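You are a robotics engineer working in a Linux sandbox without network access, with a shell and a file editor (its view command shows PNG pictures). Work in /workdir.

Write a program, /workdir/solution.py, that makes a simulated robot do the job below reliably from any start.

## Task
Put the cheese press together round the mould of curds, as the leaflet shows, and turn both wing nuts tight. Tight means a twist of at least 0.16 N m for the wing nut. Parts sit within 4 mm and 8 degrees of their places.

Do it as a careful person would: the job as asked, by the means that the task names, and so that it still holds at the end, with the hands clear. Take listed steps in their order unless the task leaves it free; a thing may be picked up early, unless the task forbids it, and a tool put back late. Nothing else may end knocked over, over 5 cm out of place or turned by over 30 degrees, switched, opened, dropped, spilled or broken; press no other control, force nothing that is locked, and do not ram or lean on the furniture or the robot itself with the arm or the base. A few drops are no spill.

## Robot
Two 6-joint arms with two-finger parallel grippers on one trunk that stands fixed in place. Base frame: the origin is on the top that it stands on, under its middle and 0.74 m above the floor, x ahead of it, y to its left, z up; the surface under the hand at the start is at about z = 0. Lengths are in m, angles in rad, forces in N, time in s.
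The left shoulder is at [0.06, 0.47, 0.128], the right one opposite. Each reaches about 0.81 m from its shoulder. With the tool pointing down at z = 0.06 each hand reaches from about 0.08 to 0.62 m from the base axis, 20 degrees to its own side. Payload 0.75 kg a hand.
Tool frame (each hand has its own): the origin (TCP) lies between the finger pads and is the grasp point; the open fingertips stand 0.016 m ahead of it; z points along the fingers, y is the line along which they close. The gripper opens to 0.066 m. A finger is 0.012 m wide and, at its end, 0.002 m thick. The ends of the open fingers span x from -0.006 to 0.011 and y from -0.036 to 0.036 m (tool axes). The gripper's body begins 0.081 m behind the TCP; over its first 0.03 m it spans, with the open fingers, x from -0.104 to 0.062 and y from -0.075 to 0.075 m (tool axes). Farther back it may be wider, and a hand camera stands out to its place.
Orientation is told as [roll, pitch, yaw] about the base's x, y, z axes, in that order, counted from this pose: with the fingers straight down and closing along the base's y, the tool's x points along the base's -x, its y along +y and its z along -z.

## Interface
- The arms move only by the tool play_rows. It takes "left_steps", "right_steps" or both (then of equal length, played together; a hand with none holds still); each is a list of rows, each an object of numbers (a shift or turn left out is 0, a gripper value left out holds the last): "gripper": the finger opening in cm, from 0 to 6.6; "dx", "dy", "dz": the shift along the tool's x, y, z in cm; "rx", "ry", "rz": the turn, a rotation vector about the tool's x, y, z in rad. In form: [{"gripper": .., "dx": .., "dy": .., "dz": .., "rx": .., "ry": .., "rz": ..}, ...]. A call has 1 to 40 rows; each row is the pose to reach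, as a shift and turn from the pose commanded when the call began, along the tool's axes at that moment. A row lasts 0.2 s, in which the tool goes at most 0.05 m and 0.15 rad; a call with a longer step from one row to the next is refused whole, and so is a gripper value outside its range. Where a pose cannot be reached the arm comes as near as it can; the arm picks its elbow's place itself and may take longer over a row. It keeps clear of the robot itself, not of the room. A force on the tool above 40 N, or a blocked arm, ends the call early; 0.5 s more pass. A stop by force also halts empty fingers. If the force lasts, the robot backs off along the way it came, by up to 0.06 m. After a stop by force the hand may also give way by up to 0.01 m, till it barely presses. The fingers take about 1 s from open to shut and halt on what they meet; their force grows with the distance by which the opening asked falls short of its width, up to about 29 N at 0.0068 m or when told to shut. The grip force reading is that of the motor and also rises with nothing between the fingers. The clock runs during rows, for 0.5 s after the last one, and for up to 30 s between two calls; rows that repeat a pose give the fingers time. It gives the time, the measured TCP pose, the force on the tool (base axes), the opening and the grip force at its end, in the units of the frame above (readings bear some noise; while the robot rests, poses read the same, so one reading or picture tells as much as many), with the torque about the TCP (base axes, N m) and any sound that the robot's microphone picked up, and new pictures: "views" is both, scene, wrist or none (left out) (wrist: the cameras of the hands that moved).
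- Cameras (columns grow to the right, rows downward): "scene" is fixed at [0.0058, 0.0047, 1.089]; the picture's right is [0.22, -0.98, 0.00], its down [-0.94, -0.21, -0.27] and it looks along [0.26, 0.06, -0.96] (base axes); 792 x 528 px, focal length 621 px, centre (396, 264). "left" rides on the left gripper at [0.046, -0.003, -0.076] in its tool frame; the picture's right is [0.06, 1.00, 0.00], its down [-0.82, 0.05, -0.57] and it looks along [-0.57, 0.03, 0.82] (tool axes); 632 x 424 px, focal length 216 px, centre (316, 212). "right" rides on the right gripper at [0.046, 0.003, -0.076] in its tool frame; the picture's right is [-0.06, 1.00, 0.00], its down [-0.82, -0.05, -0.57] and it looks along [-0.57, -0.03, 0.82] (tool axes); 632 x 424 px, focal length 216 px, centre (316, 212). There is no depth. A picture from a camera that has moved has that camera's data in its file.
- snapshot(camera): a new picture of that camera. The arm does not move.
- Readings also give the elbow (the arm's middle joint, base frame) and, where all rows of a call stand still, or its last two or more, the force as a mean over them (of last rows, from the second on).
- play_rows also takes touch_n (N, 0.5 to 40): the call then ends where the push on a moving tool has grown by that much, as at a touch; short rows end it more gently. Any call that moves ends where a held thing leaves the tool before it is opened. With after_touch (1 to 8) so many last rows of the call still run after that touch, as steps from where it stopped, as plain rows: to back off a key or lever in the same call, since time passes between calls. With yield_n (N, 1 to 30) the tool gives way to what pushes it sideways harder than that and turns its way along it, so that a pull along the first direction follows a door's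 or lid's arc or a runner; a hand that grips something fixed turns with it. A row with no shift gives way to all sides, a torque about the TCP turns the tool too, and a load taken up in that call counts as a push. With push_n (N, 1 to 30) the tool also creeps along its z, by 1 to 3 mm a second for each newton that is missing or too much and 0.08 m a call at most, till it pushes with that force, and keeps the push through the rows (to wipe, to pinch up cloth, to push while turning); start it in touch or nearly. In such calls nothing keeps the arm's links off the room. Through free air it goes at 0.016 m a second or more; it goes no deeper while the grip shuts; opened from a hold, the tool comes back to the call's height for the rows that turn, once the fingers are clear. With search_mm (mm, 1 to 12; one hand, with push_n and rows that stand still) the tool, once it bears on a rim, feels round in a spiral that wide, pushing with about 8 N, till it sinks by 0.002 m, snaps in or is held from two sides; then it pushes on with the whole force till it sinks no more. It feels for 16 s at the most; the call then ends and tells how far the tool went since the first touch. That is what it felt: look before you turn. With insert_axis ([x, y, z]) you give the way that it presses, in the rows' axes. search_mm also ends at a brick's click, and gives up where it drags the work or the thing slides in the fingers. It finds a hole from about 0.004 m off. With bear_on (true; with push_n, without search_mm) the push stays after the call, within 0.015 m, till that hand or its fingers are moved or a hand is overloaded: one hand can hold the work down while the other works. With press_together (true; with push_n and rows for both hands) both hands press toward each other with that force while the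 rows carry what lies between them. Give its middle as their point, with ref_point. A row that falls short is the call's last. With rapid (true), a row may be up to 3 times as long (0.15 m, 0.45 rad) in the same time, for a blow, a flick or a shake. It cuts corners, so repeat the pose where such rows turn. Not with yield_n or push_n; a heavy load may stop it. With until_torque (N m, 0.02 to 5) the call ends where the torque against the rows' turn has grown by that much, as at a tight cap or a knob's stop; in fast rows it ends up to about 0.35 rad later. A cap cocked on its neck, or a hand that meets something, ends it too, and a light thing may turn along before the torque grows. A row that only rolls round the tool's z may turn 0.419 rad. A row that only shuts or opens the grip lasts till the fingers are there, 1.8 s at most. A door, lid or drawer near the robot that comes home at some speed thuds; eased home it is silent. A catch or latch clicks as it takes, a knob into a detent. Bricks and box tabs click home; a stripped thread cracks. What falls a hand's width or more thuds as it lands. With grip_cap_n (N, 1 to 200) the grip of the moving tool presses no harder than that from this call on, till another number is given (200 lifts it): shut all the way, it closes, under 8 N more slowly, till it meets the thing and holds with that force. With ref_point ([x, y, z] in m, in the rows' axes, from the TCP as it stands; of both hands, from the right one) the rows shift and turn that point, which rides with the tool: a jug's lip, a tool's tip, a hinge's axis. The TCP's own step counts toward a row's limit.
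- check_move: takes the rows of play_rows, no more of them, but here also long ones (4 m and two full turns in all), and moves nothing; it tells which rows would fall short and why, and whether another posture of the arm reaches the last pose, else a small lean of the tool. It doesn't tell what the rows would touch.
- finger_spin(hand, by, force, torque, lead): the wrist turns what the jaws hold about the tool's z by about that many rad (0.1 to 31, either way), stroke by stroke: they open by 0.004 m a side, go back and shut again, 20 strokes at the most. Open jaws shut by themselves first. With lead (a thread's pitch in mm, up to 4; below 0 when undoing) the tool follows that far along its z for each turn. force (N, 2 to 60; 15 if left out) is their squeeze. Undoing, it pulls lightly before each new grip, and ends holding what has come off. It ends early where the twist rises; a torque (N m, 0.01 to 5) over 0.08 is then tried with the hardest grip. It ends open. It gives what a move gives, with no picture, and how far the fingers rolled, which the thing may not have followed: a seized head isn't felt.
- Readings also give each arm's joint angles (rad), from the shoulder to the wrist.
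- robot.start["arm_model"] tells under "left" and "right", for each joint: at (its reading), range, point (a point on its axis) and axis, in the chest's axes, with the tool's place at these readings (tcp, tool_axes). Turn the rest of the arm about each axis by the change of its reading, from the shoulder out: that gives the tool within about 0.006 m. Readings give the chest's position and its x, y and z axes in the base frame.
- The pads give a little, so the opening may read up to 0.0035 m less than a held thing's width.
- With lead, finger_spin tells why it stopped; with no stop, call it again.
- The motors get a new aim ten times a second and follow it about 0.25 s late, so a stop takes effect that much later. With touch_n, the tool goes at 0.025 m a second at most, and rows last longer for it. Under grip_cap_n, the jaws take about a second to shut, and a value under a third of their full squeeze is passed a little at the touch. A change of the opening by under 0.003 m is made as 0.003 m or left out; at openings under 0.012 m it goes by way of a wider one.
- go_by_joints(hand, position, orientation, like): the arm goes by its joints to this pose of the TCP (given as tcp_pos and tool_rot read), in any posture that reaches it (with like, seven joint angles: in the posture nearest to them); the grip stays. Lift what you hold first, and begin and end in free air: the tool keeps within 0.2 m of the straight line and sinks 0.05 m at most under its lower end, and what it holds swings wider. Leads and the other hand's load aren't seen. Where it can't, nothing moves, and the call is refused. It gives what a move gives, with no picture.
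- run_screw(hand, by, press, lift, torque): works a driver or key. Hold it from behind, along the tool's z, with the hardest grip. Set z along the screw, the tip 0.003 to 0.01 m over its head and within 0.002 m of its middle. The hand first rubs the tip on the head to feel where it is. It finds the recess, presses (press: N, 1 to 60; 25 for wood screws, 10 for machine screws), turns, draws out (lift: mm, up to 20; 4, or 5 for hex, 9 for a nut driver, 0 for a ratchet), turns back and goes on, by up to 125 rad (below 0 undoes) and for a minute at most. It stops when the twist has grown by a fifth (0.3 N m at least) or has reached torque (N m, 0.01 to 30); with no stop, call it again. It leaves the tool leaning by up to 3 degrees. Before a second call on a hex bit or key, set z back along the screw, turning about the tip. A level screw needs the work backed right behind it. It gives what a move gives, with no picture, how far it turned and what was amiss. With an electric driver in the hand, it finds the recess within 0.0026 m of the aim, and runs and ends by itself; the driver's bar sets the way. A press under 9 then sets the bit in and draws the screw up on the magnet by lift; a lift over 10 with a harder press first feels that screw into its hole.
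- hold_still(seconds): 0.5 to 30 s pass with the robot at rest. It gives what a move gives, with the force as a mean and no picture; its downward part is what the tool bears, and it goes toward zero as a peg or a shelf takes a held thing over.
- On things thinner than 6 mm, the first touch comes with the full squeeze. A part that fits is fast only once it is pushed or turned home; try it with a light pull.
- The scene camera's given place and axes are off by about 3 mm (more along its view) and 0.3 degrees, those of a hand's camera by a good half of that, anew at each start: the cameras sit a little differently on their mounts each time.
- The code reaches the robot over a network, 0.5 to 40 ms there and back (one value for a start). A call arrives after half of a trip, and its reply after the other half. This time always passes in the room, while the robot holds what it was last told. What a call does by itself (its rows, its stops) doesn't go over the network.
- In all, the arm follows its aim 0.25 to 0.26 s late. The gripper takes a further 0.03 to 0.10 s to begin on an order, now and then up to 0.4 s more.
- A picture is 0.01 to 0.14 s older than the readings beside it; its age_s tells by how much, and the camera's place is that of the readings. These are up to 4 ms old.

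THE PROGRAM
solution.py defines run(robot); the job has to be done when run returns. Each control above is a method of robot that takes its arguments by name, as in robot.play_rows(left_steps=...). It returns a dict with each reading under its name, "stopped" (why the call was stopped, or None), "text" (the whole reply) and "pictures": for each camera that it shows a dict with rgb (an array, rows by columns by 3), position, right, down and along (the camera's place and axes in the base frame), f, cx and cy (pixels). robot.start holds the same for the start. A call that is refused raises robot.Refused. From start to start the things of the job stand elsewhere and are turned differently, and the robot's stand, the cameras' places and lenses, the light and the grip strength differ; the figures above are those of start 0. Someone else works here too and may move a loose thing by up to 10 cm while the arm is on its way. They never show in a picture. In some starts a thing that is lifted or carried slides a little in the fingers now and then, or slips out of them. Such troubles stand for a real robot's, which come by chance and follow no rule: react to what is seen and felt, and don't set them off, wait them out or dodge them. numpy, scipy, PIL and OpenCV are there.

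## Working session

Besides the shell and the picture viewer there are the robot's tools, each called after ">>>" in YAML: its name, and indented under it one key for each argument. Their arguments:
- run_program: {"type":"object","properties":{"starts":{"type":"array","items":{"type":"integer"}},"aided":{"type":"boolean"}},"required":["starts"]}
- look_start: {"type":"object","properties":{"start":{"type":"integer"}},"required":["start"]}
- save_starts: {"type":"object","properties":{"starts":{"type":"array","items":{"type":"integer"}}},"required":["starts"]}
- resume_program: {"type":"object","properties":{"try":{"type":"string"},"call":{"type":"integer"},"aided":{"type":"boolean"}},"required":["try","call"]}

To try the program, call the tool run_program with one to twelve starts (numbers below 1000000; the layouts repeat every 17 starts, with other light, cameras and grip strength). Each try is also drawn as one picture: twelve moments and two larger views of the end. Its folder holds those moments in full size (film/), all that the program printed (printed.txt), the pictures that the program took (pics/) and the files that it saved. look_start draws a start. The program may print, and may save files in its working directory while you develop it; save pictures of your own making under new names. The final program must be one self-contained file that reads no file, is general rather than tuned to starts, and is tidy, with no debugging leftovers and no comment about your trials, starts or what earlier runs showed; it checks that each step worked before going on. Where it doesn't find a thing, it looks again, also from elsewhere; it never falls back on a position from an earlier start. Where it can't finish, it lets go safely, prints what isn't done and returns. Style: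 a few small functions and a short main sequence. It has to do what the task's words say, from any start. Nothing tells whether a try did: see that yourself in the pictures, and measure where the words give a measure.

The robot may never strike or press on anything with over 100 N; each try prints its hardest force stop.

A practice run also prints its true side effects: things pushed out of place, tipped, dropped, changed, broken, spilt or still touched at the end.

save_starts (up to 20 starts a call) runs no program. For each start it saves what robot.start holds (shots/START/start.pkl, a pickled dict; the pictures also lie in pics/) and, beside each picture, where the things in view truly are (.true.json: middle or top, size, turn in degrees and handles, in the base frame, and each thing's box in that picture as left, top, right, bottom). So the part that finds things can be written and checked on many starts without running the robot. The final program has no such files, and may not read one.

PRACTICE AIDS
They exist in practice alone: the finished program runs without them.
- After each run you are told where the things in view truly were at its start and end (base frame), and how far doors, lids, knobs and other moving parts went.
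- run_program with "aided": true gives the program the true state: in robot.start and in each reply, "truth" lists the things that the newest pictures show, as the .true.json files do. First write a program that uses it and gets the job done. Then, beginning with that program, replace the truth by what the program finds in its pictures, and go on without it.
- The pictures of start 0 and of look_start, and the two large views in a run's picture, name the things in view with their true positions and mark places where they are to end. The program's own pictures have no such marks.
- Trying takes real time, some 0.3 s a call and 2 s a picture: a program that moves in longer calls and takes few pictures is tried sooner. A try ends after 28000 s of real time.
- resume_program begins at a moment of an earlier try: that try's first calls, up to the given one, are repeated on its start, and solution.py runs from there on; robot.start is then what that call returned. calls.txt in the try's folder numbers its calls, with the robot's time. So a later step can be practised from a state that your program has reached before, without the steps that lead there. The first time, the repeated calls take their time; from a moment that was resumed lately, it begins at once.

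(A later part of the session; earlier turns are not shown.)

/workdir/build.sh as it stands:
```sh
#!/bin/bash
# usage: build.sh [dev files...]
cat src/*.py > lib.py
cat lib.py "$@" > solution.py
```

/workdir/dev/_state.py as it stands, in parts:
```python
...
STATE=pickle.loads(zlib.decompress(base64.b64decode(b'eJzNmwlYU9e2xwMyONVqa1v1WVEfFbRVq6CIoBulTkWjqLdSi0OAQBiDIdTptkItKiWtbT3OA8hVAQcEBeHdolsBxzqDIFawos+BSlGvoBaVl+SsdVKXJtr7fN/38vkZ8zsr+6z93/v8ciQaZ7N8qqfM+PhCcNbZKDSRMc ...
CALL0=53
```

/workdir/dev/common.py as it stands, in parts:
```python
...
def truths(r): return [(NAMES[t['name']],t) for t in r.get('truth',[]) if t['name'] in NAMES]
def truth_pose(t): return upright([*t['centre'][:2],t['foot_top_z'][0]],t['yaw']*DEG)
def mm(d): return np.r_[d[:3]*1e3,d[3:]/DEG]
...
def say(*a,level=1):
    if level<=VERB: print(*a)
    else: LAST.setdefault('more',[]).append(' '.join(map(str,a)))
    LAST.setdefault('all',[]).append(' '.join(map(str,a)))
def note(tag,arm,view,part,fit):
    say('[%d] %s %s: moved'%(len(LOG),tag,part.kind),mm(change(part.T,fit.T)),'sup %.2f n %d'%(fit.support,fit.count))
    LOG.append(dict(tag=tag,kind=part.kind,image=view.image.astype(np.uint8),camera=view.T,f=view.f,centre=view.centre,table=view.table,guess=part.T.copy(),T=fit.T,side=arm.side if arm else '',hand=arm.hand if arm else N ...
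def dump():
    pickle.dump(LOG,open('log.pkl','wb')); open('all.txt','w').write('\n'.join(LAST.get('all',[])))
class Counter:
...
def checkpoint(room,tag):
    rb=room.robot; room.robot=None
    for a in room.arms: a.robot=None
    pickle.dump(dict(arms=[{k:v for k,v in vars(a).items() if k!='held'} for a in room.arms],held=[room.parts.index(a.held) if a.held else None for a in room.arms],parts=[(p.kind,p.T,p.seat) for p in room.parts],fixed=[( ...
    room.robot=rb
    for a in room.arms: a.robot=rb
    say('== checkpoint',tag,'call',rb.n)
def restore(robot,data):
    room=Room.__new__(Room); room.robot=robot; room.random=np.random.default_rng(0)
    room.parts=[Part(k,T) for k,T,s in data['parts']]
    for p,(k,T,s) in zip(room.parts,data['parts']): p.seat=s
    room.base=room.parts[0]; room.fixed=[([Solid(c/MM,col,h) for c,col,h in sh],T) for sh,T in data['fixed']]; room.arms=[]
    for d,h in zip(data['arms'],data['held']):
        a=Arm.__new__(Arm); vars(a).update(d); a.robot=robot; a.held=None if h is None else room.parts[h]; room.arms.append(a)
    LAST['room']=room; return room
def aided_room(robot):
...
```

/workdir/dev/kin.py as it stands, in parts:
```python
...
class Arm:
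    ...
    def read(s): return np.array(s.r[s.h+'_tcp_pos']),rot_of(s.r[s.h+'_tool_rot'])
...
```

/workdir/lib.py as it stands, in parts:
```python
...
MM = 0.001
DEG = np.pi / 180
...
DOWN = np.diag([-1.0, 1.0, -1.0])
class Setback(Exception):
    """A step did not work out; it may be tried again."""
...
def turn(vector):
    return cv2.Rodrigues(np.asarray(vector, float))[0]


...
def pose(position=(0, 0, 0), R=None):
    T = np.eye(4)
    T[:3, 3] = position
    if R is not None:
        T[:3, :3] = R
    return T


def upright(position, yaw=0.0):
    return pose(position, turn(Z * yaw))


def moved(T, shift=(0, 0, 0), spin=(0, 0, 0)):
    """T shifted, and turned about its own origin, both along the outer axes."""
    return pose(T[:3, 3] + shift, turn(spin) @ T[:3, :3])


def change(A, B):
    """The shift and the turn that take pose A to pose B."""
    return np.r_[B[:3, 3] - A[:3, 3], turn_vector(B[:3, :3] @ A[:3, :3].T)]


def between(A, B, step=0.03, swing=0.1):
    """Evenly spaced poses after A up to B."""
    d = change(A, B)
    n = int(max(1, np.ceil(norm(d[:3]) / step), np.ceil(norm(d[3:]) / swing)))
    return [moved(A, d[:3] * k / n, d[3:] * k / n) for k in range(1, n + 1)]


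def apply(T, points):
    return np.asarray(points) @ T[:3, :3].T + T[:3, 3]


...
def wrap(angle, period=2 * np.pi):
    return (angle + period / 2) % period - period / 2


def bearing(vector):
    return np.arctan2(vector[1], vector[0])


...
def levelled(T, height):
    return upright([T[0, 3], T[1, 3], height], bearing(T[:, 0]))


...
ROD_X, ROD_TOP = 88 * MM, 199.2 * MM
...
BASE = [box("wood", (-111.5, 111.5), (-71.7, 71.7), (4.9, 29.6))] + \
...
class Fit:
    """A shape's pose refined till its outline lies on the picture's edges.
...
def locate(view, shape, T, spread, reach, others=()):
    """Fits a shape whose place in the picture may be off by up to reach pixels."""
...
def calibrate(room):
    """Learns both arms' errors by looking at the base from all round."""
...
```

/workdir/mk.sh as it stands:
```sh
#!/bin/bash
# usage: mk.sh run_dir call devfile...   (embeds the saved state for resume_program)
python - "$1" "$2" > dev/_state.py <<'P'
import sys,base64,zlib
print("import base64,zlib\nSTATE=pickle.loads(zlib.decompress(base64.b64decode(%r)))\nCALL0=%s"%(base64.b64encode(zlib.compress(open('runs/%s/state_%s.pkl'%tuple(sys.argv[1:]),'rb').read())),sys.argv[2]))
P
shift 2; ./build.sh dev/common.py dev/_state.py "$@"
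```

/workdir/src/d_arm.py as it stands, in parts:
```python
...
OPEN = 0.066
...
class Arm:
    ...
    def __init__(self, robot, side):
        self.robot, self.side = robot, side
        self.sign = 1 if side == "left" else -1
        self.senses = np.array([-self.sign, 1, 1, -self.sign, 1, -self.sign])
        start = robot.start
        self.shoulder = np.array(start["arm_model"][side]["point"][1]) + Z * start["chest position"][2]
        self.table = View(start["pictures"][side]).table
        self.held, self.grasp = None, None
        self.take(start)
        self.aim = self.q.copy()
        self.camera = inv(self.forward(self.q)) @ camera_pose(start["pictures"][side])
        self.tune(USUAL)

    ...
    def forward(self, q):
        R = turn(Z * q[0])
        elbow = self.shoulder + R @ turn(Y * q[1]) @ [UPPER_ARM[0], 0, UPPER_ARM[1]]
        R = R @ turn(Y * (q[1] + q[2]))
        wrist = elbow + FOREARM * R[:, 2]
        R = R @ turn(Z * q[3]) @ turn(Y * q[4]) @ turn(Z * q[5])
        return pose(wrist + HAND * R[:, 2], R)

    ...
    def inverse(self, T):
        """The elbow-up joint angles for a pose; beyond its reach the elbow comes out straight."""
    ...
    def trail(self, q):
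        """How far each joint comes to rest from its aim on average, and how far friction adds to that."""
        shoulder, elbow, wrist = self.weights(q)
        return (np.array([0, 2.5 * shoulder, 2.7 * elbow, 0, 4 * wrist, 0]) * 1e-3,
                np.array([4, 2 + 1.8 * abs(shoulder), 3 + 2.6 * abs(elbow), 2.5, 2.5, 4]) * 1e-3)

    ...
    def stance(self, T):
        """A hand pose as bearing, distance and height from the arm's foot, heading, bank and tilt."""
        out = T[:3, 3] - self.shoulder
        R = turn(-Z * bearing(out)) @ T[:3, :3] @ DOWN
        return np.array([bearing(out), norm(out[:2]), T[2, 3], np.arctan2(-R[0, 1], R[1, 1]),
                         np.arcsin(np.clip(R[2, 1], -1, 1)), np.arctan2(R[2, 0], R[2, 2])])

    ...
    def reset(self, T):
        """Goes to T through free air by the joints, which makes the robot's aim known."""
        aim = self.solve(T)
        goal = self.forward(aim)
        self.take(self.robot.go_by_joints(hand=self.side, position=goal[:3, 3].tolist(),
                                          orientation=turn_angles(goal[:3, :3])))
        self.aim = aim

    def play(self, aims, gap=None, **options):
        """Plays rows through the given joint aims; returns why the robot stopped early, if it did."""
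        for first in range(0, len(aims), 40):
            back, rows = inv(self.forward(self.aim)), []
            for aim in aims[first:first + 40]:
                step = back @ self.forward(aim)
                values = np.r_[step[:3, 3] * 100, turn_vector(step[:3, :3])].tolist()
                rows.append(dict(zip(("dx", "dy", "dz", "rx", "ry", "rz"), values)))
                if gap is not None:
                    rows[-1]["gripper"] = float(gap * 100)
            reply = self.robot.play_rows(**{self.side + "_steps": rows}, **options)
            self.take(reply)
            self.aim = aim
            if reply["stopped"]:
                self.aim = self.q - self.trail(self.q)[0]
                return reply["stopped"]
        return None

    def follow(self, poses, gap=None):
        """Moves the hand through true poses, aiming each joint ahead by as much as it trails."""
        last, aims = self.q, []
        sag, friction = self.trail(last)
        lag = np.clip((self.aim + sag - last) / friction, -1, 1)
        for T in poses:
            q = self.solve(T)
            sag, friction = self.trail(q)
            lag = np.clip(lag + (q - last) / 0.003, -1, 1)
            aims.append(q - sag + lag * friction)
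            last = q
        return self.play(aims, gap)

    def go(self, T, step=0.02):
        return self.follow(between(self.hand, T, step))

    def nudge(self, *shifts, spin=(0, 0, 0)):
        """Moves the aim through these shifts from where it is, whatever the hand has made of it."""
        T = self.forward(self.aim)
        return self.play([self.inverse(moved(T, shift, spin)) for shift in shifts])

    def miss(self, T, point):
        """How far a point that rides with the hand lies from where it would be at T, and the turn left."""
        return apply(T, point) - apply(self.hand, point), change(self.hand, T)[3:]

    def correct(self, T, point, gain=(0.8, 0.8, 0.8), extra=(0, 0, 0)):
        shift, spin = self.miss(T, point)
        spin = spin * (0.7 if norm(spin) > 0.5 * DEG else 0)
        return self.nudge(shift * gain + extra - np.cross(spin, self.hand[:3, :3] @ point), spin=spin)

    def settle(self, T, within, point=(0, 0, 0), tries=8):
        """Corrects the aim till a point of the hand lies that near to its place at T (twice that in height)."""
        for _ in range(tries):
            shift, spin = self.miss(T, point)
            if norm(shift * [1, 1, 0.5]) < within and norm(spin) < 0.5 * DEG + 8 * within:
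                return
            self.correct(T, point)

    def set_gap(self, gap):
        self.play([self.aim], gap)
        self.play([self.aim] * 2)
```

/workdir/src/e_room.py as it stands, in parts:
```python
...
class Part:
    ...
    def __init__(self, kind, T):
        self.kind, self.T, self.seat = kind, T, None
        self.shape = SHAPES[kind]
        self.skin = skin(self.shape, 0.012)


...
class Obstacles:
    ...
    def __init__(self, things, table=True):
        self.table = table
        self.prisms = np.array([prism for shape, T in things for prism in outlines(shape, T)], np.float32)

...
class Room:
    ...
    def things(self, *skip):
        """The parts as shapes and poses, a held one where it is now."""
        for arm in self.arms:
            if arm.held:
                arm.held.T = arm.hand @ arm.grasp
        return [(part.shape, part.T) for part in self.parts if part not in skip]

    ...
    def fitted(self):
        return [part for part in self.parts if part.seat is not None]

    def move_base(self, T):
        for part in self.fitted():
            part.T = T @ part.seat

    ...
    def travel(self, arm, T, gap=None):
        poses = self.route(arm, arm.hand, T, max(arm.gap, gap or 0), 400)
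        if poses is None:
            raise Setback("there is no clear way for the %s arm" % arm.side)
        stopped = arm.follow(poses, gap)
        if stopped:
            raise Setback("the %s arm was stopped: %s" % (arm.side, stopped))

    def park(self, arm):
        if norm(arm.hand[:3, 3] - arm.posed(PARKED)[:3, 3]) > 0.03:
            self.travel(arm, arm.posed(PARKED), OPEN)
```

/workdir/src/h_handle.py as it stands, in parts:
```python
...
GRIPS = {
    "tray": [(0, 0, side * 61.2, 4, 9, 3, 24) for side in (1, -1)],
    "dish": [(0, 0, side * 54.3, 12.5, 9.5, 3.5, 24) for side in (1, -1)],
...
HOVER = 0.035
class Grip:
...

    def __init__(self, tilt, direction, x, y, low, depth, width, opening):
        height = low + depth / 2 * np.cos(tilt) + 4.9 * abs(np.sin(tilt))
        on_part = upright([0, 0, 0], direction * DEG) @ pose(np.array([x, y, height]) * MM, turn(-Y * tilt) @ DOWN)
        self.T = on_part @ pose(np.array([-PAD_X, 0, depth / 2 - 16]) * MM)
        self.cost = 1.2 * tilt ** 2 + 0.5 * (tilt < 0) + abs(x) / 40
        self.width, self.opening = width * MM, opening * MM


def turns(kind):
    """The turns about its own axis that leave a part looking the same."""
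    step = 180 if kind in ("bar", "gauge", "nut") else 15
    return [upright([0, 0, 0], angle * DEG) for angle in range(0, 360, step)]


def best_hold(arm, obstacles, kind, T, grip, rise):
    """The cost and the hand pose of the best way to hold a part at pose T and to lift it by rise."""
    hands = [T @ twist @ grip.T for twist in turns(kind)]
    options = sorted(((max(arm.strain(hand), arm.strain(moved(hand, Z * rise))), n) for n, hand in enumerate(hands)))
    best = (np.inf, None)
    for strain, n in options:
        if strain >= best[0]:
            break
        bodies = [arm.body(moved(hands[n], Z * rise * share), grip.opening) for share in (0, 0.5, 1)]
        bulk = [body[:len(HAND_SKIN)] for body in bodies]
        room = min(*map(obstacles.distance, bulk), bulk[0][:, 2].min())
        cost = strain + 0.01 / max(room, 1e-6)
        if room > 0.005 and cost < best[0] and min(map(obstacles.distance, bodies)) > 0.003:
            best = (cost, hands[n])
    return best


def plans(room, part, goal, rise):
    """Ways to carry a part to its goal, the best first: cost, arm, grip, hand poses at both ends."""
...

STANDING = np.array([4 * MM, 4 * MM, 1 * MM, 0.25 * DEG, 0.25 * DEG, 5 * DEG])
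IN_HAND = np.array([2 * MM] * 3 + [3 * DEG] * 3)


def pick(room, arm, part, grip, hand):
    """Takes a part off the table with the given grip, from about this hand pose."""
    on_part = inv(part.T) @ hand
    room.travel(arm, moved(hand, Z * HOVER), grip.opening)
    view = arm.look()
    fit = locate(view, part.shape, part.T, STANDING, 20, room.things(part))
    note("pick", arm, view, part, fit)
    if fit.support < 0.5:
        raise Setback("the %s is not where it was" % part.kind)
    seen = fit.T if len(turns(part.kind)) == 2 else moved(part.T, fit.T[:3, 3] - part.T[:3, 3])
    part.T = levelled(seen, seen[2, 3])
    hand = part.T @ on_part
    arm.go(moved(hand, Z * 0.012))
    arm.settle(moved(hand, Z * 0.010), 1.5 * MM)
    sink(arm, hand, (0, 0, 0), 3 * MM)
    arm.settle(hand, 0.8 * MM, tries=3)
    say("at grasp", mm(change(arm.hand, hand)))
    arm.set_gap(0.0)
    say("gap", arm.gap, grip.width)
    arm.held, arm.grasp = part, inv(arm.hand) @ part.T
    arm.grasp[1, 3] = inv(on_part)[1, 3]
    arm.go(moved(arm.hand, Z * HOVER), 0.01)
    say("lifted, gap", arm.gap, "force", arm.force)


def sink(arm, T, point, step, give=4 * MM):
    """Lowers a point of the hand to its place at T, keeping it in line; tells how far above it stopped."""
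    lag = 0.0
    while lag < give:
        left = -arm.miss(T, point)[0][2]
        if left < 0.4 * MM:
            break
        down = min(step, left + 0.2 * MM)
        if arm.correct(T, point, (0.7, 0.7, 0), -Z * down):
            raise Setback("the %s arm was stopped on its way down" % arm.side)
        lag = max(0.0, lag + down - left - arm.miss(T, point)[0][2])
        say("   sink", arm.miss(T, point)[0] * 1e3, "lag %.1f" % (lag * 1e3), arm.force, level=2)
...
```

```bash
cd /workdir && cat dev/common.py dev/e7.py dev/e8.py t1.py dbg.py; cat runs/011_start14/printed.txt | cut -c1-220 | head -60
```

```text
import pickle, time
np.set_printoptions(precision=2,suppress=True,linewidth=200)
NAMES={'cheese press base':'base','drip tray':'tray','draining dish':'dish','curd mould':'mould','wooden follower':'follower','pusher block':'block','pressure bar':'bar','pressure gauge':'gauge','press spring':'spring','brass collar':'collar','wing nut':'nut'}
def truths(r): return [(NAMES[t['name']],t) for t in r.get('truth',[]) if t['name'] in NAMES]
def truth_pose(t): return upright([*t['centre'][:2],t['foot_top_z'][0]],t['yaw']*DEG)
def mm(d): return np.r_[d[:3]*1e3,d[3:]/DEG]
LOG=[]; VERB=1; LAST={}
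def say(*a,level=1):
    if level<=VERB: print(*a)
    else: LAST.setdefault('more',[]).append(' '.join(map(str,a)))
    LAST.setdefault('all',[]).append(' '.join(map(str,a)))
def note(tag,arm,view,part,fit):
    say('[%d] %s %s: moved'%(len(LOG),tag,part.kind),mm(change(part.T,fit.T)),'sup %.2f n %d'%(fit.support,fit.count))
    LOG.append(dict(tag=tag,kind=part.kind,image=view.image.astype(np.uint8),camera=view.T,f=view.f,centre=view.centre,table=view.table,guess=part.T.copy(),T=fit.T,side=arm.side if arm else '',hand=arm.hand if arm else None,gap=arm.gap if arm else 0,others=[(p.kind,p.T.copy()) for p in LAST['room'].parts if p is not part]))
def dump():
    pickle.dump(LOG,open('log.pkl','wb')); open('all.txt','w').write('\n'.join(LAST.get('all',[])))
class Counter:
    def __init__(s,robot): s.r=robot; s.n=0; s.start=robot.start; s.Refused=robot.Refused; s.last=None
    def __getattr__(s,k):
        if k.startswith('__'): raise AttributeError(k)
        f=getattr(s.r,k)
        def call(**kw):
            s.n+=1; s.last=f(**kw); return s.last
        return call
def checkpoint(room,tag):
    rb=room.robot; room.robot=None
    for a in room.arms: a.robot=None
    pickle.dump(dict(arms=[{k:v for k,v in vars(a).items() if k!='held'} for a in room.arms],held=[room.parts.index(a.held) if a.held else None for a in room.arms],parts=[(p.kind,p.T,p.seat) for p in room.parts],fixed=[([(s.corners,s.colour,s.hole) for s in sh],T) for sh,T in room.fixed]),open('state_%d.pkl'%rb.n,'wb'))
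    room.robot=rb
    for a in room.arms: a.robot=rb
    say('== checkpoint',tag,'call',rb.n)
def restore(robot,data):
    room=Room.__new__(Room); room.robot=robot; room.random=np.random.default_rng(0)
    room.parts=[Part(k,T) for k,T,s in data['parts']]
    for p,(k,T,s) in zip(room.parts,data['parts']): p.seat=s
    room.base=room.parts[0]; room.fixed=[([Solid(c/MM,col,h) for c,col,h in sh],T) for sh,T in data['fixed']]; room.arms=[]
    for d,h in zip(data['arms'],data['held']):
        a=Arm.__new__(Arm); vars(a).update(d); a.robot=robot; a.held=None if h is None else room.parts[h]; room.arms.append(a)
    LAST['room']=room; return room
def aided_room(robot):
    room=LAST['room']=Room(robot)
    for a in room.arms:
        a.reset(a.posed(PARKED)); a.find_mount([robot.start['pictures'][a.side],a.picture()])
    sc=robot.snapshot(camera='scene')
    for n,t in truths(sc):
        T=truth_pose(t)
        if n=='nut': T=T@pose([0,0,.008],turn(X*np.pi/2))@pose([0,0,-.011])
        room.parts.append(Part(n,T))
        if n=='gauge': room.fixed.append((HOLDER,T))
    room.base=room.parts[0]; room.base.seat=np.eye(4)
    return room
wanted=[None]
STEPS=[('tray',29.6,38),('dish',32,43),('mould',36,54),('follower',89,106),('block',101,119),('bar',135,199.2),('gauge',140,155),('spring',155,199.2),('spring',155,199.2),('collar',185,199.2),('collar',185,199.2)]
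def run(robot):
    robot=Counter(robot)
    try:
        room=aided_room(robot); calibrate(room); checkpoint(room,'calibrated')
        for n,(kind,z,entry) in enumerate(STEPS):
            x=0 if kind not in('spring','collar') else ROD_X*(1 if n%2 else -1)
            seat=wanted[0]=pose([x,0,z*MM]); t=time.process_time()
            P=sorted([(*p,part) for part in room.parts if part.kind==kind and part.seat is None for p in plans(room,part,room.base.T@seat,(entry-z)*MM+.03)],key=lambda p:p[0])
            cost,arm,grip,start,end,part=P[0]
            say('##',kind,arm.side,'cost %.2f'%cost,'pick',np.degrees(arm.stance(start)[3:]),'put',np.degrees(arm.stance(end)[3:]),'cpu %.1f'%(time.process_time()-t))
            for a in room.arms:
                if a is not arm: room.park(a)
            pick(room,arm,part,grip,start); insert(room,arm,end,seat,entry*MM); checkpoint(room,kind)
    finally: dump()
def run(robot):
    robot=Counter(robot); robot.n=CALL0; room=restore(robot,STATE); arm=room.arms[0]
    try:
      for kind,low in (('tray',4),('tray',4),('tray',2.5),('dish',12.5),('mould',56)):
        part=[p for p in room.parts if p.kind==kind][0]; arm=room.arms[kind=='mould']
        g=list(GRIPS[kind][1]); g[3]=low; grip=Grip(0,*g); c,hand=best_hold(arm,room.obstacles(part,table=False),kind,part.T,grip,HOVER)
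        on=inv(part.T)@hand; room.travel(arm,moved(hand,Z*HOVER),grip.opening); v=arm.look(); f=locate(v,part.shape,part.T,STANDING,20); part.T=moved(part.T,f.T[:3,3]-part.T[:3,3]); hand=part.T@on
        arm.go(moved(hand,Z*.012)); arm.settle(moved(hand,Z*.01),1.5*MM); sink(arm,hand,(0,0,0),3*MM); print(kind,'miss',mm(change(arm.hand,hand)),'z',part.T[2,3]*1e3,arm.force)
        arm.set_gap(0.); G=inv(arm.hand)@part.T; H=arm.hand
        for dz in (0,.004,.01,.02,.035,.035):
            s=arm.go(moved(H,Z*dz),.01) if dz else None; r=robot.last; v=arm.look(); f=locate(v,part.shape,arm.hand@G,IN_HAND*2,12)
            print('  dz %.1f gap %.1f gf %s'%((arm.hand[2,3]-H[2,3])*1e3,arm.gap*1e3,r.get(arm.side+'_gripper_force')),'in hand',mm(change(G,inv(arm.hand)@f.T))[:5],'%.2f'%f.support,arm.force,arm.torque,s)
        note('x',arm,v,part,f)
        arm.go(H,.01); arm.set_gap(.024); arm.go(moved(H,Z*HOVER))
    finally: dump()
from solution import *
from lay import things
import sys
class Fake:
    def __init__(s,start): s.start=start
for s in map(int,sys.argv[1:]):
    room=Room(Fake(pickle.load(open(f'shots/{s}/start.pkl','rb'))))
    for t in things(s):
        if t['name'] in NAMES: room.parts.append(Part(NAMES[t['name']],truth_pose(t)))
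    room.base=room.parts[0]; room.base.seat=np.eye(4); out=[]; t0=time.time()
    for n,(kind,z,entry) in enumerate(STEPS):
        x=0 if kind not in('spring','collar') else ROD_X*(1 if n%2 else -1); seat=pose([x,0,z*MM])
        P=sorted([(*p,part) for part in room.parts if part.kind==kind and part.seat is None for p in plans(room,part,room.base.T@seat,(entry-z)*MM+.03)],key=lambda p:p[0])
        if P:
            cost,arm,grip,start,end,part=P[0]; r0=room.route(arm,arm.posed(PARKED),moved(start,Z*HOVER),grip.opening); arm.held,arm.grasp=part,inv(start)@part.T
            r=room.route(arm,moved(start,Z*HOVER),moved(end,Z*((entry-z)*MM+.03)),grip.width); arm.held=None
            out.append('%s:%s%.0f/%.1f%s'%(kind[:3],arm.side[0],arm.stance(end)[5]/DEG,cost,'' if r and r0 else ' NOROUTE'))
        else: out.append(kind[:3]+':NONE'); part=[p for p in room.parts if p.kind==kind and p.seat is None]; part=part[0] if part else None
        if part: part.seat=seat; room.move_base(room.base.T)
    print(s,' '.join(out),'%.0fs'%(time.time()-t0))
from lib import *
from sheet import *
import pickle, glob
np.set_printoptions(precision=2,suppress=True,linewidth=200)
def overlay(view,items,z=3,box=None,pad=12,others=()):
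    rgb=view.image.astype(np.uint8)
    P=[Outline(view,s,T,others).pixels for s,T in items]
    if box is None:
        A=np.vstack(P+[np.zeros((0,2))]); 
        if len(A)==0: A=np.array([[200,50],[430,250]])
        lo=np.maximum(A.min(0)-pad,0).astype(int);hi=np.minimum(A.max(0)+pad,view.size).astype(int);box=(*lo,*hi)
    if z>20: z=z/max(box[2]-box[0],box[3]-box[1])
    im=np.array(crop(rgb,box,z))
    for p,col in zip(P,[(255,0,255),(255,255,0),(0,255,255),(255,128,0)]*9):
        for u in p:
            x,y=np.round((u+.5-box[:2])*z-.5).astype(int); cv2.circle(im,(int(x),int(y)),1,col,-1)
    return im
class Fake:
    def __init__(s,start): s.start=start
def shot(s): return pickle.load(open(f'shots/{s}/start.pkl','rb'))
def hull_dist(view,solid,T,px):
    P,d=view.project(apply(T,solid.corners))
    if d.min()<.012: return np.full(len(px),99.)
    H=P[cv2.convexHull(P.astype(np.float32),returnPoints=False).ravel()]; S=np.roll(H,-1,0)-H; N=S[:,::-1]*[1,-1]/(norm(S,axis=1)[:,None]+1e-12)
    N=N[norm(S,axis=1)>1e-3];H=H[norm(S,axis=1)>1e-3]
    return (px@N.T-(H*N).sum(1)).max(1)
def fit_shape(make,g,free,cases,rounds=5,reaches=(6,4,2.5,2),sig=3.,verbose=True):
    """cases: (view,T0,spread,others)"""
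    g=dict(g); Ts=[c[1] for c in cases]
    for it in range(rounds):
        shape=make(g); alt=[make({**g,k:g[k]+.05}) for k in free]; Hs=np.eye(len(free))/sig**2; bs=0; sup=[]
        for i,(v,T0,sp,oth) in enumerate(cases):
            f=Fit(v,shape,T0,sp,oth,reaches); T=Ts[i]=f.T; sup.append(f.support)
            o=Outline(v,shape,T,oth)
            if len(o.points)<6: continue
            off,tr=o.edges(v,3 if it<rounds-2 else 2); px=o.pixels+off[:,None]*o.normals
            idx=np.abs([hull_dist(v,s,T,o.pixels) for s in shape]).argmin(0)
            def res(sh,T):
                r=np.zeros(len(px))
                for j in set(idx): r[idx==j]=hull_dist(v,sh[j],T,px[idx==j])
                return r
            r=res(shape,T); w=np.sqrt(tr/(1+(r/(1 if it<rounds-2 else .5))**2))/.4
            Jx=np.array([(res(shape,moved(T,e[:3],e[3:]))-r)/1e-5 for e in np.eye(6)*1e-5]).T*w[:,None]
            Jg=np.array([(res(a,T)-r)/.05 for a in alt]).T*w[:,None]
            Jx=np.vstack([Jx,np.diag(1/np.array(sp))]);Jg=np.vstack([Jg,np.zeros((6,len(free)))]);r=np.r_[r*w,change(T0,T)/sp]
            Q=Jg-Jx@np.linalg.lstsq(Jx,Jg,rcond=None)[0]; Hs=Hs+Q.T@Q; bs=bs+Q.T@r
        for k,x in zip(free,-np.linalg.solve(Hs,bs)): g[k]+=x
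    if verbose: print({k:round(float(g[k]),2) for k in free},'sd',np.sqrt(np.diag(inv(Hs))),'support',np.percentile(sup,[0,50]))
    return g,Ts
tray miss [-0.45  1.34 -8.79  0.18  0.09 -0.16] z 0.7974311962317028 [-3.5  3.3  2.6]
  dz 0.0 gap 0.0 gf 22.5 in hand [ 0.26  0.53  0.82 -0.27 -0.13] 0.78 [ 0.7 -0.3  1.6] [0.02 0.15 0.17] None
  dz 9.2 gap 0.0 gf 22.9 in hand [ 3.4  -0.92  7.01 -2.73  3.41] 0.44 [-0.1  0.9 -4.8] [-0.11 -0.04 -0.05] None
  dz 11.2 gap 0.0 gf 22.6 in hand [ 3.45 -1.43  7.87 -3.56  3.46] 0.43 [-3.3  3.1 -2.3] [-0.1  -0.02 -0.07] None
  dz 25.0 gap 0.0 gf 21.8 in hand [  3.22  -1.33  12.49 -10.03   4.22] 0.35 [ 0.   0.2 -5.9] [-0.07  0.   -0.01] None
  dz 40.0 gap 0.0 gf 22.1 in hand [  4.11  -1.26  16.5  -15.93   7.92] 0.33 [-0.7  0.2 -5.4] [-0.02 -0.14 -0.14] None
  dz 40.2 gap 0.0 gf 22.6 in hand [  4.73  -0.56  16.87 -17.01   6.63] 0.35 [-1.9  1.   2.2] [ 0.09  0.03 -0.04] None
[0] x tray: moved [-0.11  0.7  23.28 17.58 -4.23 -0.59] sup 0.35 n 152
tray miss [-0.06  0.77  0.52 -0.12  0.28  0.06] z 1.1254865722605114 [ 0.4 -0.4  4.4]
  dz 0.0 gap 2.7 gf 33.2 in hand [ 1.32  2.03  5.57 -3.64  2.41] 0.75 [-1.2  0.6  2.9] [ 0.26 -0.19  0.09] None
  dz 7.7 gap 2.3 gf 33.0 in hand [ 1.68  2.19  5.57 -3.07  0.05] 0.55 [-0.6 -0.7 -6. ] [-0.08  0.02  0.01] None
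  dz 13.3 gap 2.3 gf 32.9 in hand [ 1.68  2.09  4.39 -3.64  0.54] 0.57 [ 0.7  0.4 -7.2] [-0.18 -0.03 -0.11] None
  dz 22.4 gap 2.3 gf 33.4 in hand [ 1.55  1.96  4.2  -3.33  0.11] 0.55 [ 0.4 -0.4 -6.5] [-0.23  0.01 -0.11] None
  dz 39.6 gap 0.0 gf 26.4 in hand [ 0.3   0.07 -1.03  0.24  0.45] 0.18 [-2.3  3.7 -0.7] [-0.06 -0.04  0.01] stopped in row 2 (left hand): the held thing left the tool; the commanded pose is now the measured one
  dz 33.3 gap 0.0 gf 25.8 in hand [  2.81  -1.12  13.8  -10.73   8.12] 0.29 [ 0.5 -1.7  3. ] [0.12 0.03 0.11] None
[1] x tray: moved [-3.46  0.02 19.5  13.36  1.34 -0.45] sup 0.29 n 130
tray miss [-0.68  1.06 -6.14 -0.01  0.04 -0.04] z 1.0133759629117758 [-4.   5.8  1.9]
  dz 0.0 gap 2.3 gf 32.8 in hand [-1.13  0.12  1.66 -0.76  0.05] 0.74 [-3.2  4.9  1.3] [-0.04 -0.13 -0.02] None
  dz 3.1 gap 2.3 gf 32.5 in hand [-2.31 -0.56 -0.19  0.08 -3.04] 0.54 [-0.2  0.  -5.5] [ 0.01 -0.05  0.15] None
  dz 9.3 gap 2.3 gf 32.8 in hand [-1.21  0.91  2.68 -3.64  1.52] 0.50 [-0.2 -0.2 -6.8] [-0.15 -0.01  0.01] None
  dz 18.8 gap 2.3 gf 32.9 in hand [-1.31  1.06  3.23 -3.8   1.29] 0.52 [ 0.2 -1.8 -7.3] [-0.2   0.05 -0.04] None
  dz 33.6 gap 2.3 gf 33.0 in hand [-1.43  1.13  2.84 -4.06  0.9 ] 0.50 [-0.3 -0.3 -6.8] [-0.19  0.03 -0.04] None
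  dz 32.5 gap 2.3 gf 32.9 in hand [-1.5   1.05  3.26 -3.58  0.62] 0.50 [ 7.7 -9.3 -3.3] [-0.06  0.1  -0.07] None
[2] x tray: moved [ 1.84  1.54 29.6   3.65 -1.41  0.5 ] sup 0.50 n 140
dish miss [ 0.59 -1.05  0.76 -0.06 -0.11  0.23] z 1.081470037616363 [-0.7  0.5  3.1]
  dz 0.0 gap 3.0 gf 33.4 in hand [ 2.43 -0.31  1.24 -1.04  0.33] 0.76 [0.  1.3 4.6] [ 0.04  0.   -0.06] None
  dz 3.7 gap 3.0 gf 33.1 in hand [ 2.51 -0.13  2.06 -1.03  0.62] 0.76 [-1.1  0.3 -6.3] [-0.11  0.05  0.08] None
  dz 9.3 gap 3.0 gf 32.6 in hand [ 2.5  -0.14  2.15 -0.95  0.63] 0.74 [ 0.3  0.3 -6.1] [-0.07  0.    0.  ] None
  dz 18.4 gap 3.0 gf 32.5 in hand [ 2.47 -0.18  2.15 -0.88  0.62] 0.75 [ 0.7  0.9 -6.5] [-0.1   0.06 -0.07] None
  dz 33.3 gap 3.0 gf 32.8 in hand [ 2.16 -0.64  1.25 -0.4   0.04] 0.76 [ 0.7  0.  -5.9] [-0.09  0.06 -0.07] None
  dz 33.7 gap 3.0 gf 33.5 in hand [ 2.42 -0.23  2.19 -0.74  0.59] 0.76 [-1.3 -0.2 -6. ] [-0.06 -0.07  0.11] None
[3] x dish: moved [-0.41  2.23 31.35  0.51 -0.51  2.69] sup 0.76 n 205
mould miss [ 0.09  0.29  0.35 -0.1   0.05  0.  ] z 1.856689792317118 [2.4 0.7 3.3]
  dz 0.0 gap 3.0 gf 32.4 in hand [ 0.48 -0.24  0.54  0.38 -0.05] 0.71 [ 2.7 -0.5  4.1] [-0.08  0.09  0.  ] None
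  dz 3.6 gap 3.0 gf 33.3 in hand [ 0.69 -0.84  1.05  0.94 -0.07] 0.70 [  1.7  -0.3 -10.6] [ 0.05 -0.19  0.05] None
  dz 10.4 gap 3.4 gf 32.7 in hand [ 0.75 -0.96  1.21  1.05 -0.06] 0.72 [ 1.7 -0.6 -9.8] [ 0.04 -0.17  0.01] None
  dz 21.0 gap 3.4 gf 33.2 in hand [ 0.77 -0.98  1.18  1.06 -0.04] 0.71 [  1.3  -0.4 -10.1] [ 0.02 -0.16  0.04] None
  dz 36.2 gap 3.4 gf 33.1 in hand [ 0.71 -1.06  1.09  1.15 -0.13] 0.72 [ 0.9  0.6 -9.5] [-0.02 -0.31  0.05] None
  dz 35.1 gap 3.4 gf 33.1 in hand [ 0.71 -1.06  1.23  1.14 -0.1 ] 0.72 [ 3.1  7.4 -4.1] [-0.19 -0.13  0.03] None
[4] x mould: moved [ 3.19 -4.2  33.28 -0.81 -1.72  2.06] sup 0.72 n 224
```

View /workdir/start0/pics/000_scene.png

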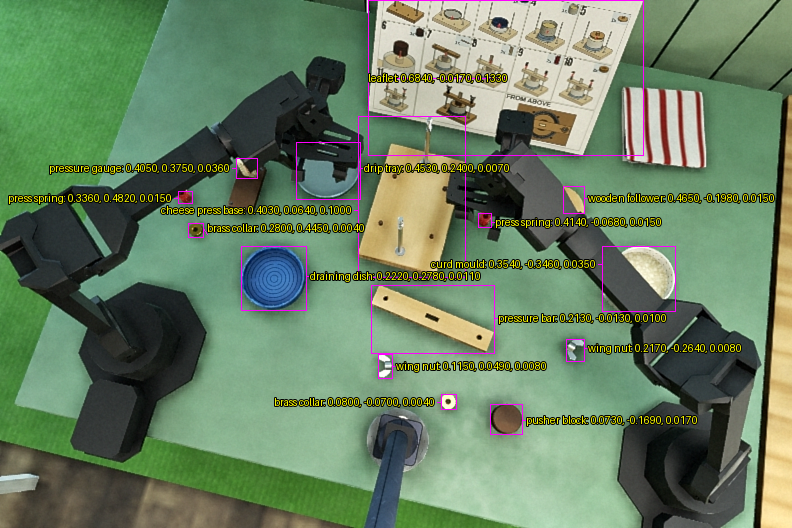

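```bash
cd /workdir && python - <<'E'
import re
s=open('src/d_arm.py').read()
s=s.replace("""                self.aim = self.q - self.trail(self.q)[0]
                return reply["stopped"]
        return None
""","""                self.aim = self.q.copy()
                raise Setback("the %s arm was %s" % (self.side, reply["stopped"]))
""")
s=s.replace('''"""Plays rows through the given joint aims; returns why the robot stopped early, if it did."""''','''"""Plays rows through the given joint aims."""''')
s=s.replace("""        return self.play(aims, gap)

    def go(self, T, step=0.02):
        return self.follow(between(self.hand, T, step))
""","""        self.play(aims, gap)
        self.free_lag = self.lag

    def go(self, T, step=0.02):
        self.follow(between(self.hand, T, step))

    @property
    def lag(self):
        \"\"\"How far the hand stays above its aim.  Beyond free_lag it bears on something, with about 0.5 N a mm.\"\"\"
        return (self.forward(self.q) - self.forward(self.aim))[2, 3]
""")
s=s.replace("        return self.play([self.inverse(moved(T, shift, spin)) for shift in shifts])","        self.play([self.inverse(moved(T, shift, spin)) for shift in shifts])")
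s=s.replace("        return self.nudge(shift * gain + extra","        self.nudge(shift * gain + extra")
s=s.replace("""    def set_gap(self, gap):""","""    def sink(self, T, point, step, give=5 * MM, gain=0.7):
        \"\"\"Lowers a point of the hand to its place at T, in line, unless it bears on something; tells the rest.\"\"\"
        left = -self.miss(T, point)[0][2]
        while left > 0.4 * MM and self.lag < self.free_lag + give:
            down, before = min(step, max(left, 1 * MM)), left
            self.correct(T, point, (gain, gain, 0), -Z * down)
            left = -self.miss(T, point)[0][2]
            if before - left > 0.7 * down:
                self.free_lag = max(self.free_lag, self.lag)
            say("   sink", self.miss(T, point)[0] * 1e3, "lag %.1f free %.1f" % (self.lag * 1e3, self.free_lag * 1e3), self.force, level=2)
        return left

    def set_gap(self, gap):""")
s=s.replace("        self.held, self.grasp = None, None\n","        self.held, self.grasp, self.free_lag = None, None, 0.0\n")
open('src/d_arm.py','w').write(s)
s=open('src/e_room.py').read()
s=s.replace("""        stopped = arm.follow(poses, gap)
        if stopped:
            raise Setback("the %s arm was stopped: %s" % (arm.side, stopped))
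""","        arm.follow(poses, gap)\n")
open('src/e_room.py','w').write(s)

s=open('src/h_handle.py').read()
s=s[:s.index("STANDING = ")]
s=s.replace("""    def __init__(self, tilt, direction, x, y, low, depth, width, opening):
        height = low + depth / 2 * np.cos(tilt) + 4.9 * abs(np.sin(tilt))
        on_part = upright([0, 0, 0], direction * DEG) @ pose(np.array([x, y, height]) * MM, turn(-Y * tilt) @ DOWN)
""","""    def __init__(self, tilt, direction, x, y, low, depth, width, opening, bank=0):
        height = low + depth / 2 * np.cos(tilt) + 4.9 * abs(np.sin(tilt))
        R = turn(X * bank * DEG) @ turn(-Y * tilt) @ DOWN
        on_part = upright([0, 0, 0], direction * DEG) @ pose(np.array([x, y, height]) * MM, R)
""")
s=s.replace('"tray": [(0, 0, side * 61.2, 4, 9, 3, 24) for side in (1, -1)],','"tray": [(0, 0, side * 61.2, 3.5, 9, 3, 24, -side * 4.5) for side in (1, -1)],')
s+='''STANDING = np.array([4 * MM, 4 * MM, 1 * MM, 0.25 * DEG, 0.25 * DEG, 5 * DEG])
IN_HAND = np.array([2 * MM] * 3 + [3 * DEG] * 3)


def is_round(part):
    return len(turns(part.kind)) > 2


def adopted(part, seen):
    """A part's pose as seen; a round part keeps the turn about its axis that it had."""
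    if not is_round(part):
        return seen
    return moved(part.T, seen[:3, 3] - part.T[:3, 3], np.cross(part.T[:3, 2], seen[:3, 2]))


def pick(room, arm, part, grip, hand):
    """Takes a part off the table with the given grip, from about this hand pose."""
    on_part = inv(part.T) @ hand
    room.travel(arm, moved(hand, Z * HOVER), grip.opening)
    view = arm.look()
    fit = locate(view, part.shape, part.T, STANDING, 20, room.things(part))
    note("pick", arm, view, part, fit)
    if fit.support < 0.5:
        raise Setback("the %s is not where it was" % part.kind)
    part.T = levelled(adopted(part, fit.T), fit.T[2, 3])
    hand = part.T @ on_part
    arm.go(moved(hand, Z * 0.014))
    arm.settle(moved(hand, Z * 0.012), 1.5 * MM)
    arm.sink(hand, (0, 0, 0), 3 * MM, give=8 * MM)
    arm.settle(hand, 0.8 * MM, tries=3)
    say("at grasp", mm(change(arm.hand, hand)))
    arm.held, arm.grasp = part, inv(arm.hand) @ part.T
    arm.grasp[1, 3] = inv(on_part)[1, 3]
    arm.set_gap(0.0)
    say("gap", arm.gap, grip.width)
    arm.go(moved(arm.hand, Z * HOVER), 0.01)
    say("lifted, gap", arm.gap, "force", arm.force)
    if arm.gap < grip.width / 2:
        raise Setback("the %s is not in the fingers" % part.kind)


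def see_held(room, arm, view):
    part = arm.held
    others = room.things(part)
    fit = locate(view, part.shape, part.T, IN_HAND, 12, others)
    note("held", arm, view, part, fit)
    if fit.support > 0.45:
        arm.grasp = inv(arm.hand) @ adopted(part, fit.T)


def see_base(room, arm, view):
    """Updates where the base stands, as this arm sees it now."""
    base = room.base
    fit = locate(view, BASE, base.T, [4 * MM, 4 * MM, 1.5 * MM, 0.3 * DEG, 0.3 * DEG, 2 * DEG], 8, room.things(base))
    note("base", arm, view, base, fit)
    if fit.support > 0.4:
        room.move_base(fit.T)


def lined_up(room, arm, planned, place, height):
    """The hand pose near the planned one that holds the part over its place on the base, at that height."""
    T = inv(room.base.T) @ planned @ arm.grasp
    yaw = bearing(T[:, 0]) - (0 if is_round(arm.held) else wrap(bearing(T[:, 0]), np.pi))
    return room.base.T @ upright([*place, height], yaw) @ inv(arm.grasp)


def insert(room, arm, planned, place, seat, entry):
    """Lowers the held part onto its seat; entry is the height at which it begins to be guided."""
    part = arm.held

    def at(height):
        return lined_up(room, arm, planned, place, height)

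    def look():
        view = arm.look()
        see_held(room, arm, view)
        see_base(room, arm, view)
        return arm.grasp[:3, 3]

    room.travel(arm, at(entry + 0.035))
    look()
    arm.go(at(entry + 0.018))
    arm.sink(at(entry + 0.004), arm.grasp[:3, 3], 3 * MM)
    point = look()
    arm.settle(at(entry + 0.003), 0.5 * MM, point)
    report(room, arm)
    left = arm.sink(at(entry - 0.004), point, 1.5 * MM)
    say("entry: %.1f mm short" % (left * 1e3))
    for radius in np.arange(2, 12) * MM:
        if left < 1.5 * MM:
            break
        if radius == 2 * MM:
            look()
            report(room, arm)
        for quarter in range(4):
            arm.nudge(*[radius * (turn(Z * a)[:, 0] - turn(Z * quarter * np.pi / 2)[:, 0] * (a > 0))
                        for a in (quarter + np.linspace(0, 1, 4)) * np.pi / 2][1:])
            say("  circle", radius, arm.miss(at(entry - 0.004), point)[0] * 1e3, arm.force, level=2)
        left = -arm.miss(at(entry - 0.004), point)[0][2]
    inside = apply(inv(room.base.T) @ arm.hand, point)
    place = inside[:2]
    arm.sink(at(seat - 0.012), point, 4 * MM, gain=0.3)
    room.things()
    rest = inv(room.base.T) @ part.T
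    say("seated at", mm(change(np.eye(4), rest)), "expected", seat * 1e3)
    report(room, arm)
    part.seat = levelled(rest, rest[2, 3])
    arm.nudge(Z * 0.004)
    arm.held = None
    arm.set_gap(min(OPEN, arm.gap + 0.014))
    arm.go(moved(arm.hand, Z * 0.04), 0.01)
    view = arm.look()
    see_base(room, arm, view)
    fit = Fit(view, part.shape, part.T, [2 * MM] * 3 + [1 * DEG] * 3, room.things(part))
    note("after", arm, view, part, fit)
    rest = inv(room.base.T) @ adopted(part, fit.T)
    say("rests at", mm(change(np.eye(4), rest)))
    part.seat = levelled(rest, rest[2, 3])
    report(room, arm, part)

'''
open('src/h_handle.py','w').write(s)
E
cat >> dev/common.py <<'E'
def true_rel(room,part):
    tr=truths(room.robot.snapshot(camera='scene') if 0 else room.robot.last)
    B=[t for n,t in tr if n=='base']; C=[t for n,t in tr if n==part.kind]
    if not B or not C: return None
    t=min(C,key=lambda t:norm(np.array(t['centre'])-part.T[:3,3])); B=truth_pose(B[0]); B[2,3]=0
    if abs(wrap(bearing(B[:,0])-bearing(room.base.T[:,0])))>1.5: B=B@upright([0,0,0],np.pi)
    return np.r_[apply(inv(B),t['centre'])[:2]*1e3,np.array(t['foot_top_z'])*1e3,wrap(t['yaw']*DEG-bearing(B[:,0]),np.pi)/DEG]
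def report(room,arm,part=None):
    part=part or arm.held; room.things()
    say('   believed',mm(change(np.eye(4),inv(room.base.T)@part.T)),'true',true_rel(room,part))
E
cat > dev/e7.py <<'E'
STEPS=[('tray',29.6,38),('dish',32,43),('mould',36,54),('follower',89,106),('block',101,119),('bar',135,199.2),('gauge',140,155),('spring',155,199.2),('spring',155,199.2),('collar',185,199.2),('collar',185,199.2)]
def run(robot):
    robot=Counter(robot)
    try:
        if 'STATE' in globals(): robot.n=CALL0; room=restore(robot,STATE)
        else: room=aided_room(robot); calibrate(room); checkpoint(room,'calibrated')
        for n,(kind,z,entry) in enumerate(STEPS):
            if n<len(room.fitted())-1: continue
            x=0 if kind not in('spring','collar') else ROD_X*(1 if n%2 else -1)
            place=(x,0) if kind not in('mould','follower','block') else room.fitted()[-1].seat[:2,3]
            if kind=='gauge': place=[p for p in room.parts if p.kind=='bar'][0].seat[:2,3]
            seat=pose([x,0,z*MM]); t=time.process_time()
            for attempt in range(3):
                P=sorted([(*p,part) for part in room.parts if part.kind==kind and part.seat is None for p in plans(room,part,room.base.T@seat,(entry-z)*MM+.03)],key=lambda p:p[0])
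                cost,arm,grip,start,end,part=P[0]
                say('##',kind,arm.side,'cost %.2f'%cost,'pick',np.degrees(arm.stance(start)[3:]),'put',np.degrees(arm.stance(end)[3:]),'cpu %.1f'%(time.process_time()-t))
                for a in room.arms:
                    if a is not arm: room.park(a)
                try:
                    pick(room,arm,part,grip,start); insert(room,arm,end,place,z*MM,entry*MM); checkpoint(room,kind); break
                except Setback as e:
                    say('SETBACK',e); arm.held=None; arm.set_gap(.05); arm.reset(moved(arm.hand,Z*.03))
                    T=[truth_pose(t) for k,t in truths(robot.snapshot(camera='scene'))+truths(robot.snapshot(camera=arm.side)) if k==kind]
                    part.T=min(T,key=lambda T:norm(T[:3,3]-part.T[:3,3])); say('now at',part.T[:3,3])
    finally: dump()
E
./mk.sh 010_start14 53 dev/e7.py && python -c "import solution"; python - <<'E'
import json
d=json.load(open('/workdir/shots/14/pics/000_scene.true.json')) if __import__('os').path.exists('/workdir/shots/14/pics/000_scene.true.json') else None
print(str(d)[:700])
E
```

```text
{'time_s': 0.0, 'things': [{'name': 'cheese press base', 'centre': [0.205, 0.041, 0.1], 'size': [0.224, 0.144, 0.199], 'yaw': -97.0, 'tilt': 0, 'foot_top_z': [0.0, 0.199], 'box': [346, 202, 450, 283]}, {'name': 'drip tray', 'centre': [0.373, 0.204, 0.007], 'size': [0.126, 0.126, 0.013], 'yaw': -91.0, 'tilt': 0, 'foot_top_z': [0.0, 0.013], 'box': [285, 185, 336, 234]}, {'name': 'draining dish', 'centre': [0.202, 0.266, 0.011], 'size': [0.113, 0.113, 0.022], 'yaw': -88.0, 'tilt': 0, 'foot_top_z': [0.0, 0.022], 'box': [287, 255, 336, 303]}, {'name': 'curd mould', 'centre': [0.146, -0.204, 0.035], 'size': [0.104, 0.104, 0.07], 'yaw': -7.0, 'tilt': 0, 'foot_top_z':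 [0.0, 0.07], 'box': [476, 198, 
```

>>> resume_program:
  try: "010_start14"
  call: 53
  aided: true

```text
start 14: the program crashed; ended at 126 s after 0 calls; force stops 0; side effects: none; picture: runs/012_start14/film.png
truly, at the start (base frame, m): cheese press base middle [0.205, 0.041, 0.1], turned -97.0 degrees; drip tray middle [0.373, 0.204, 0.007], turned -91.0 degrees; draining dish middle [0.202, 0.266, 0.011], turned -88.0 degrees; curd mould middle [0.146, -0.204, 0.035], turned -7.0 degrees; wooden follower middle [0.308, -0.406, 0.015], turned -114.0 degrees; pusher block middle [0.315, -0.169, 0.017], turned -9.0 degrees; pressure bar middle [0.339, -0.002, 0.01], turned -83.0 degrees; pressure gauge middle [0.305, 0.375, 0.036], turned -90.0 degrees; press spring middle [0.061, 0.053, 0.015], turned 67.0 degrees; brass collar middle [-0.001, 0.223, 0.004], turned 152.0 degrees; press spring middle [0.058, -0.172, 0.015], turned -69.0 degrees; brass collar middle [0.006, -0.127, 0.004], turned -168.0 degrees; wing nut middle [0.096, 0.22, 0.008], turned 95.0 degrees; wing nut middle [0.196, -0.367, 0.008], turned -16.0 degrees; leaflet middle [0.593, -0.007, 0.133], turned -90.0 degrees; dairy towel middle [0.58, -0.37, 0.008], turned -82.0 degrees
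truly, at the end (base frame, m): cheese press base middle [0.205, 0.041, 0.1], turned -97.0 degrees; drip tray middle [0.373, 0.204, 0.007], turned -91.0 degrees; draining dish middle [0.202, 0.266, 0.011], turned -88.0 degrees; curd mould middle [0.146, -0.204, 0.035], turned -7.0 degrees; wooden follower middle [0.308, -0.406, 0.015], turned -114.0 degrees; pusher block middle [0.315, -0.169, 0.017], turned -9.0 degrees; pressure bar middle [0.339, -0.002, 0.01], turned -83.0 degrees; pressure gauge middle [0.305, 0.375, 0.036], turned -90.0 degrees; press spring middle [0.061, 0.053, 0.015], turned 67.0 degrees; brass collar middle [-0.001, 0.223, 0.004], turned 152.0 degrees; press spring middle [0.058, -0.172, 0.015], turned -69.0 degrees; brass collar middle [0.006, -0.127, 0.004], turned -168.0 degrees; wing nut middle [0.096, 0.22, 0.008], turned 95.0 degrees; wing nut middle [0.196, -0.367, 0.008], turned -16.0 degrees; dairy towel middle [0.58, -0.37, 0.008], turned -82.0 degrees
Traceback (most recent call last):
  File "solution.py", line 1080, in run
    cost,arm,grip,start,end,part=P[0]
                                 ~^^^
IndexError: list index out of range
```

```bash
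cd /workdir && sed -i 's/min(map(obstacles.distance, bodies)) > 0.003/min(map(obstacles.distance, bodies)) > 0.0015/' src/h_handle.py && sed -i 's/a=Arm.__new__(Arm); vars(a)/a=Arm.__new__(Arm); a.free_lag=0; vars(a)/' dev/common.py && ./mk.sh 010_start14 53 dev/e7.py && python - <<'E'
from solution import *
room=restore(None,STATE)
for n,(kind,z,entry) in enumerate(STEPS):
    x=0 if kind not in('spring','collar') else ROD_X*(1 if n%2 else -1); seat=pose([x,0,z*MM])
    P=sorted([(*p,part) for part in room.parts if part.kind==kind and part.seat is None for p in plans(room,part,room.base.T@seat,(entry-z)*MM+.03)],key=lambda p:p[0])
    cost,arm,grip,start,end,part=P[0]; print(kind,len(P),cost,np.degrees(arm.stance(start)[3:]), (inv(part.T)@start)[:3,2:].T)
    part.seat=seat; room.move_base(room.base.T)
E
```

```text
tray 20 1.9316394329071045 [17.54  4.5   0.  ] [[-0.07  0.04 -1.  ]
 [ 0.06 -0.03  0.02]]
dish 17 2.1580190658569336 [-20.85   0.     0.  ] [[ 0.    0.   -1.  ]
 [ 0.   -0.05  0.03]]
mould 24 2.407685831347029 [-14.08   0.    12.  ] [[ 0.05  0.2  -0.98]
 [-0.05  0.01  0.07]]
follower 7 2.731329277315657 [-8.45  0.   12.  ] [[-0.1   0.18 -0.98]
 [-0.    0.    0.03]]
block 12 2.552904918947737 [ 1.27  0.   12.  ] [[ 0.1   0.18 -0.98]
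 [ 0.    0.    0.03]]
bar 13 3.6917491705804273 [39.43  0.   12.  ] [[-0.21  0.   -0.98]
 [ 0.02 -0.    0.02]]
gauge 14 2.16025955990843 [-68.65   0.    12.  ] [[ 0.21  0.   -0.98]
 [ 0.    0.    0.07]]
spring 20 2.1727910788445874 [ 5.6  0.  12. ] [[-0.2   0.05 -0.98]
 [-0.    0.    0.03]]
spring 6 3.5352911949157715 [96.52  0.    0.  ] [[ 0.    0.   -1.  ]
 [ 0.   -0.    0.03]]
collar 25 2.2410068041259876 [48.34  0.   22.  ] [[ 0.26 -0.26 -0.93]
 [-0.    0.    0.02]]
collar 12 2.0902395248413086 [0.86 0.   0.  ] [[ 0.    0.   -1.  ]
 [-0.    0.    0.02]]
```

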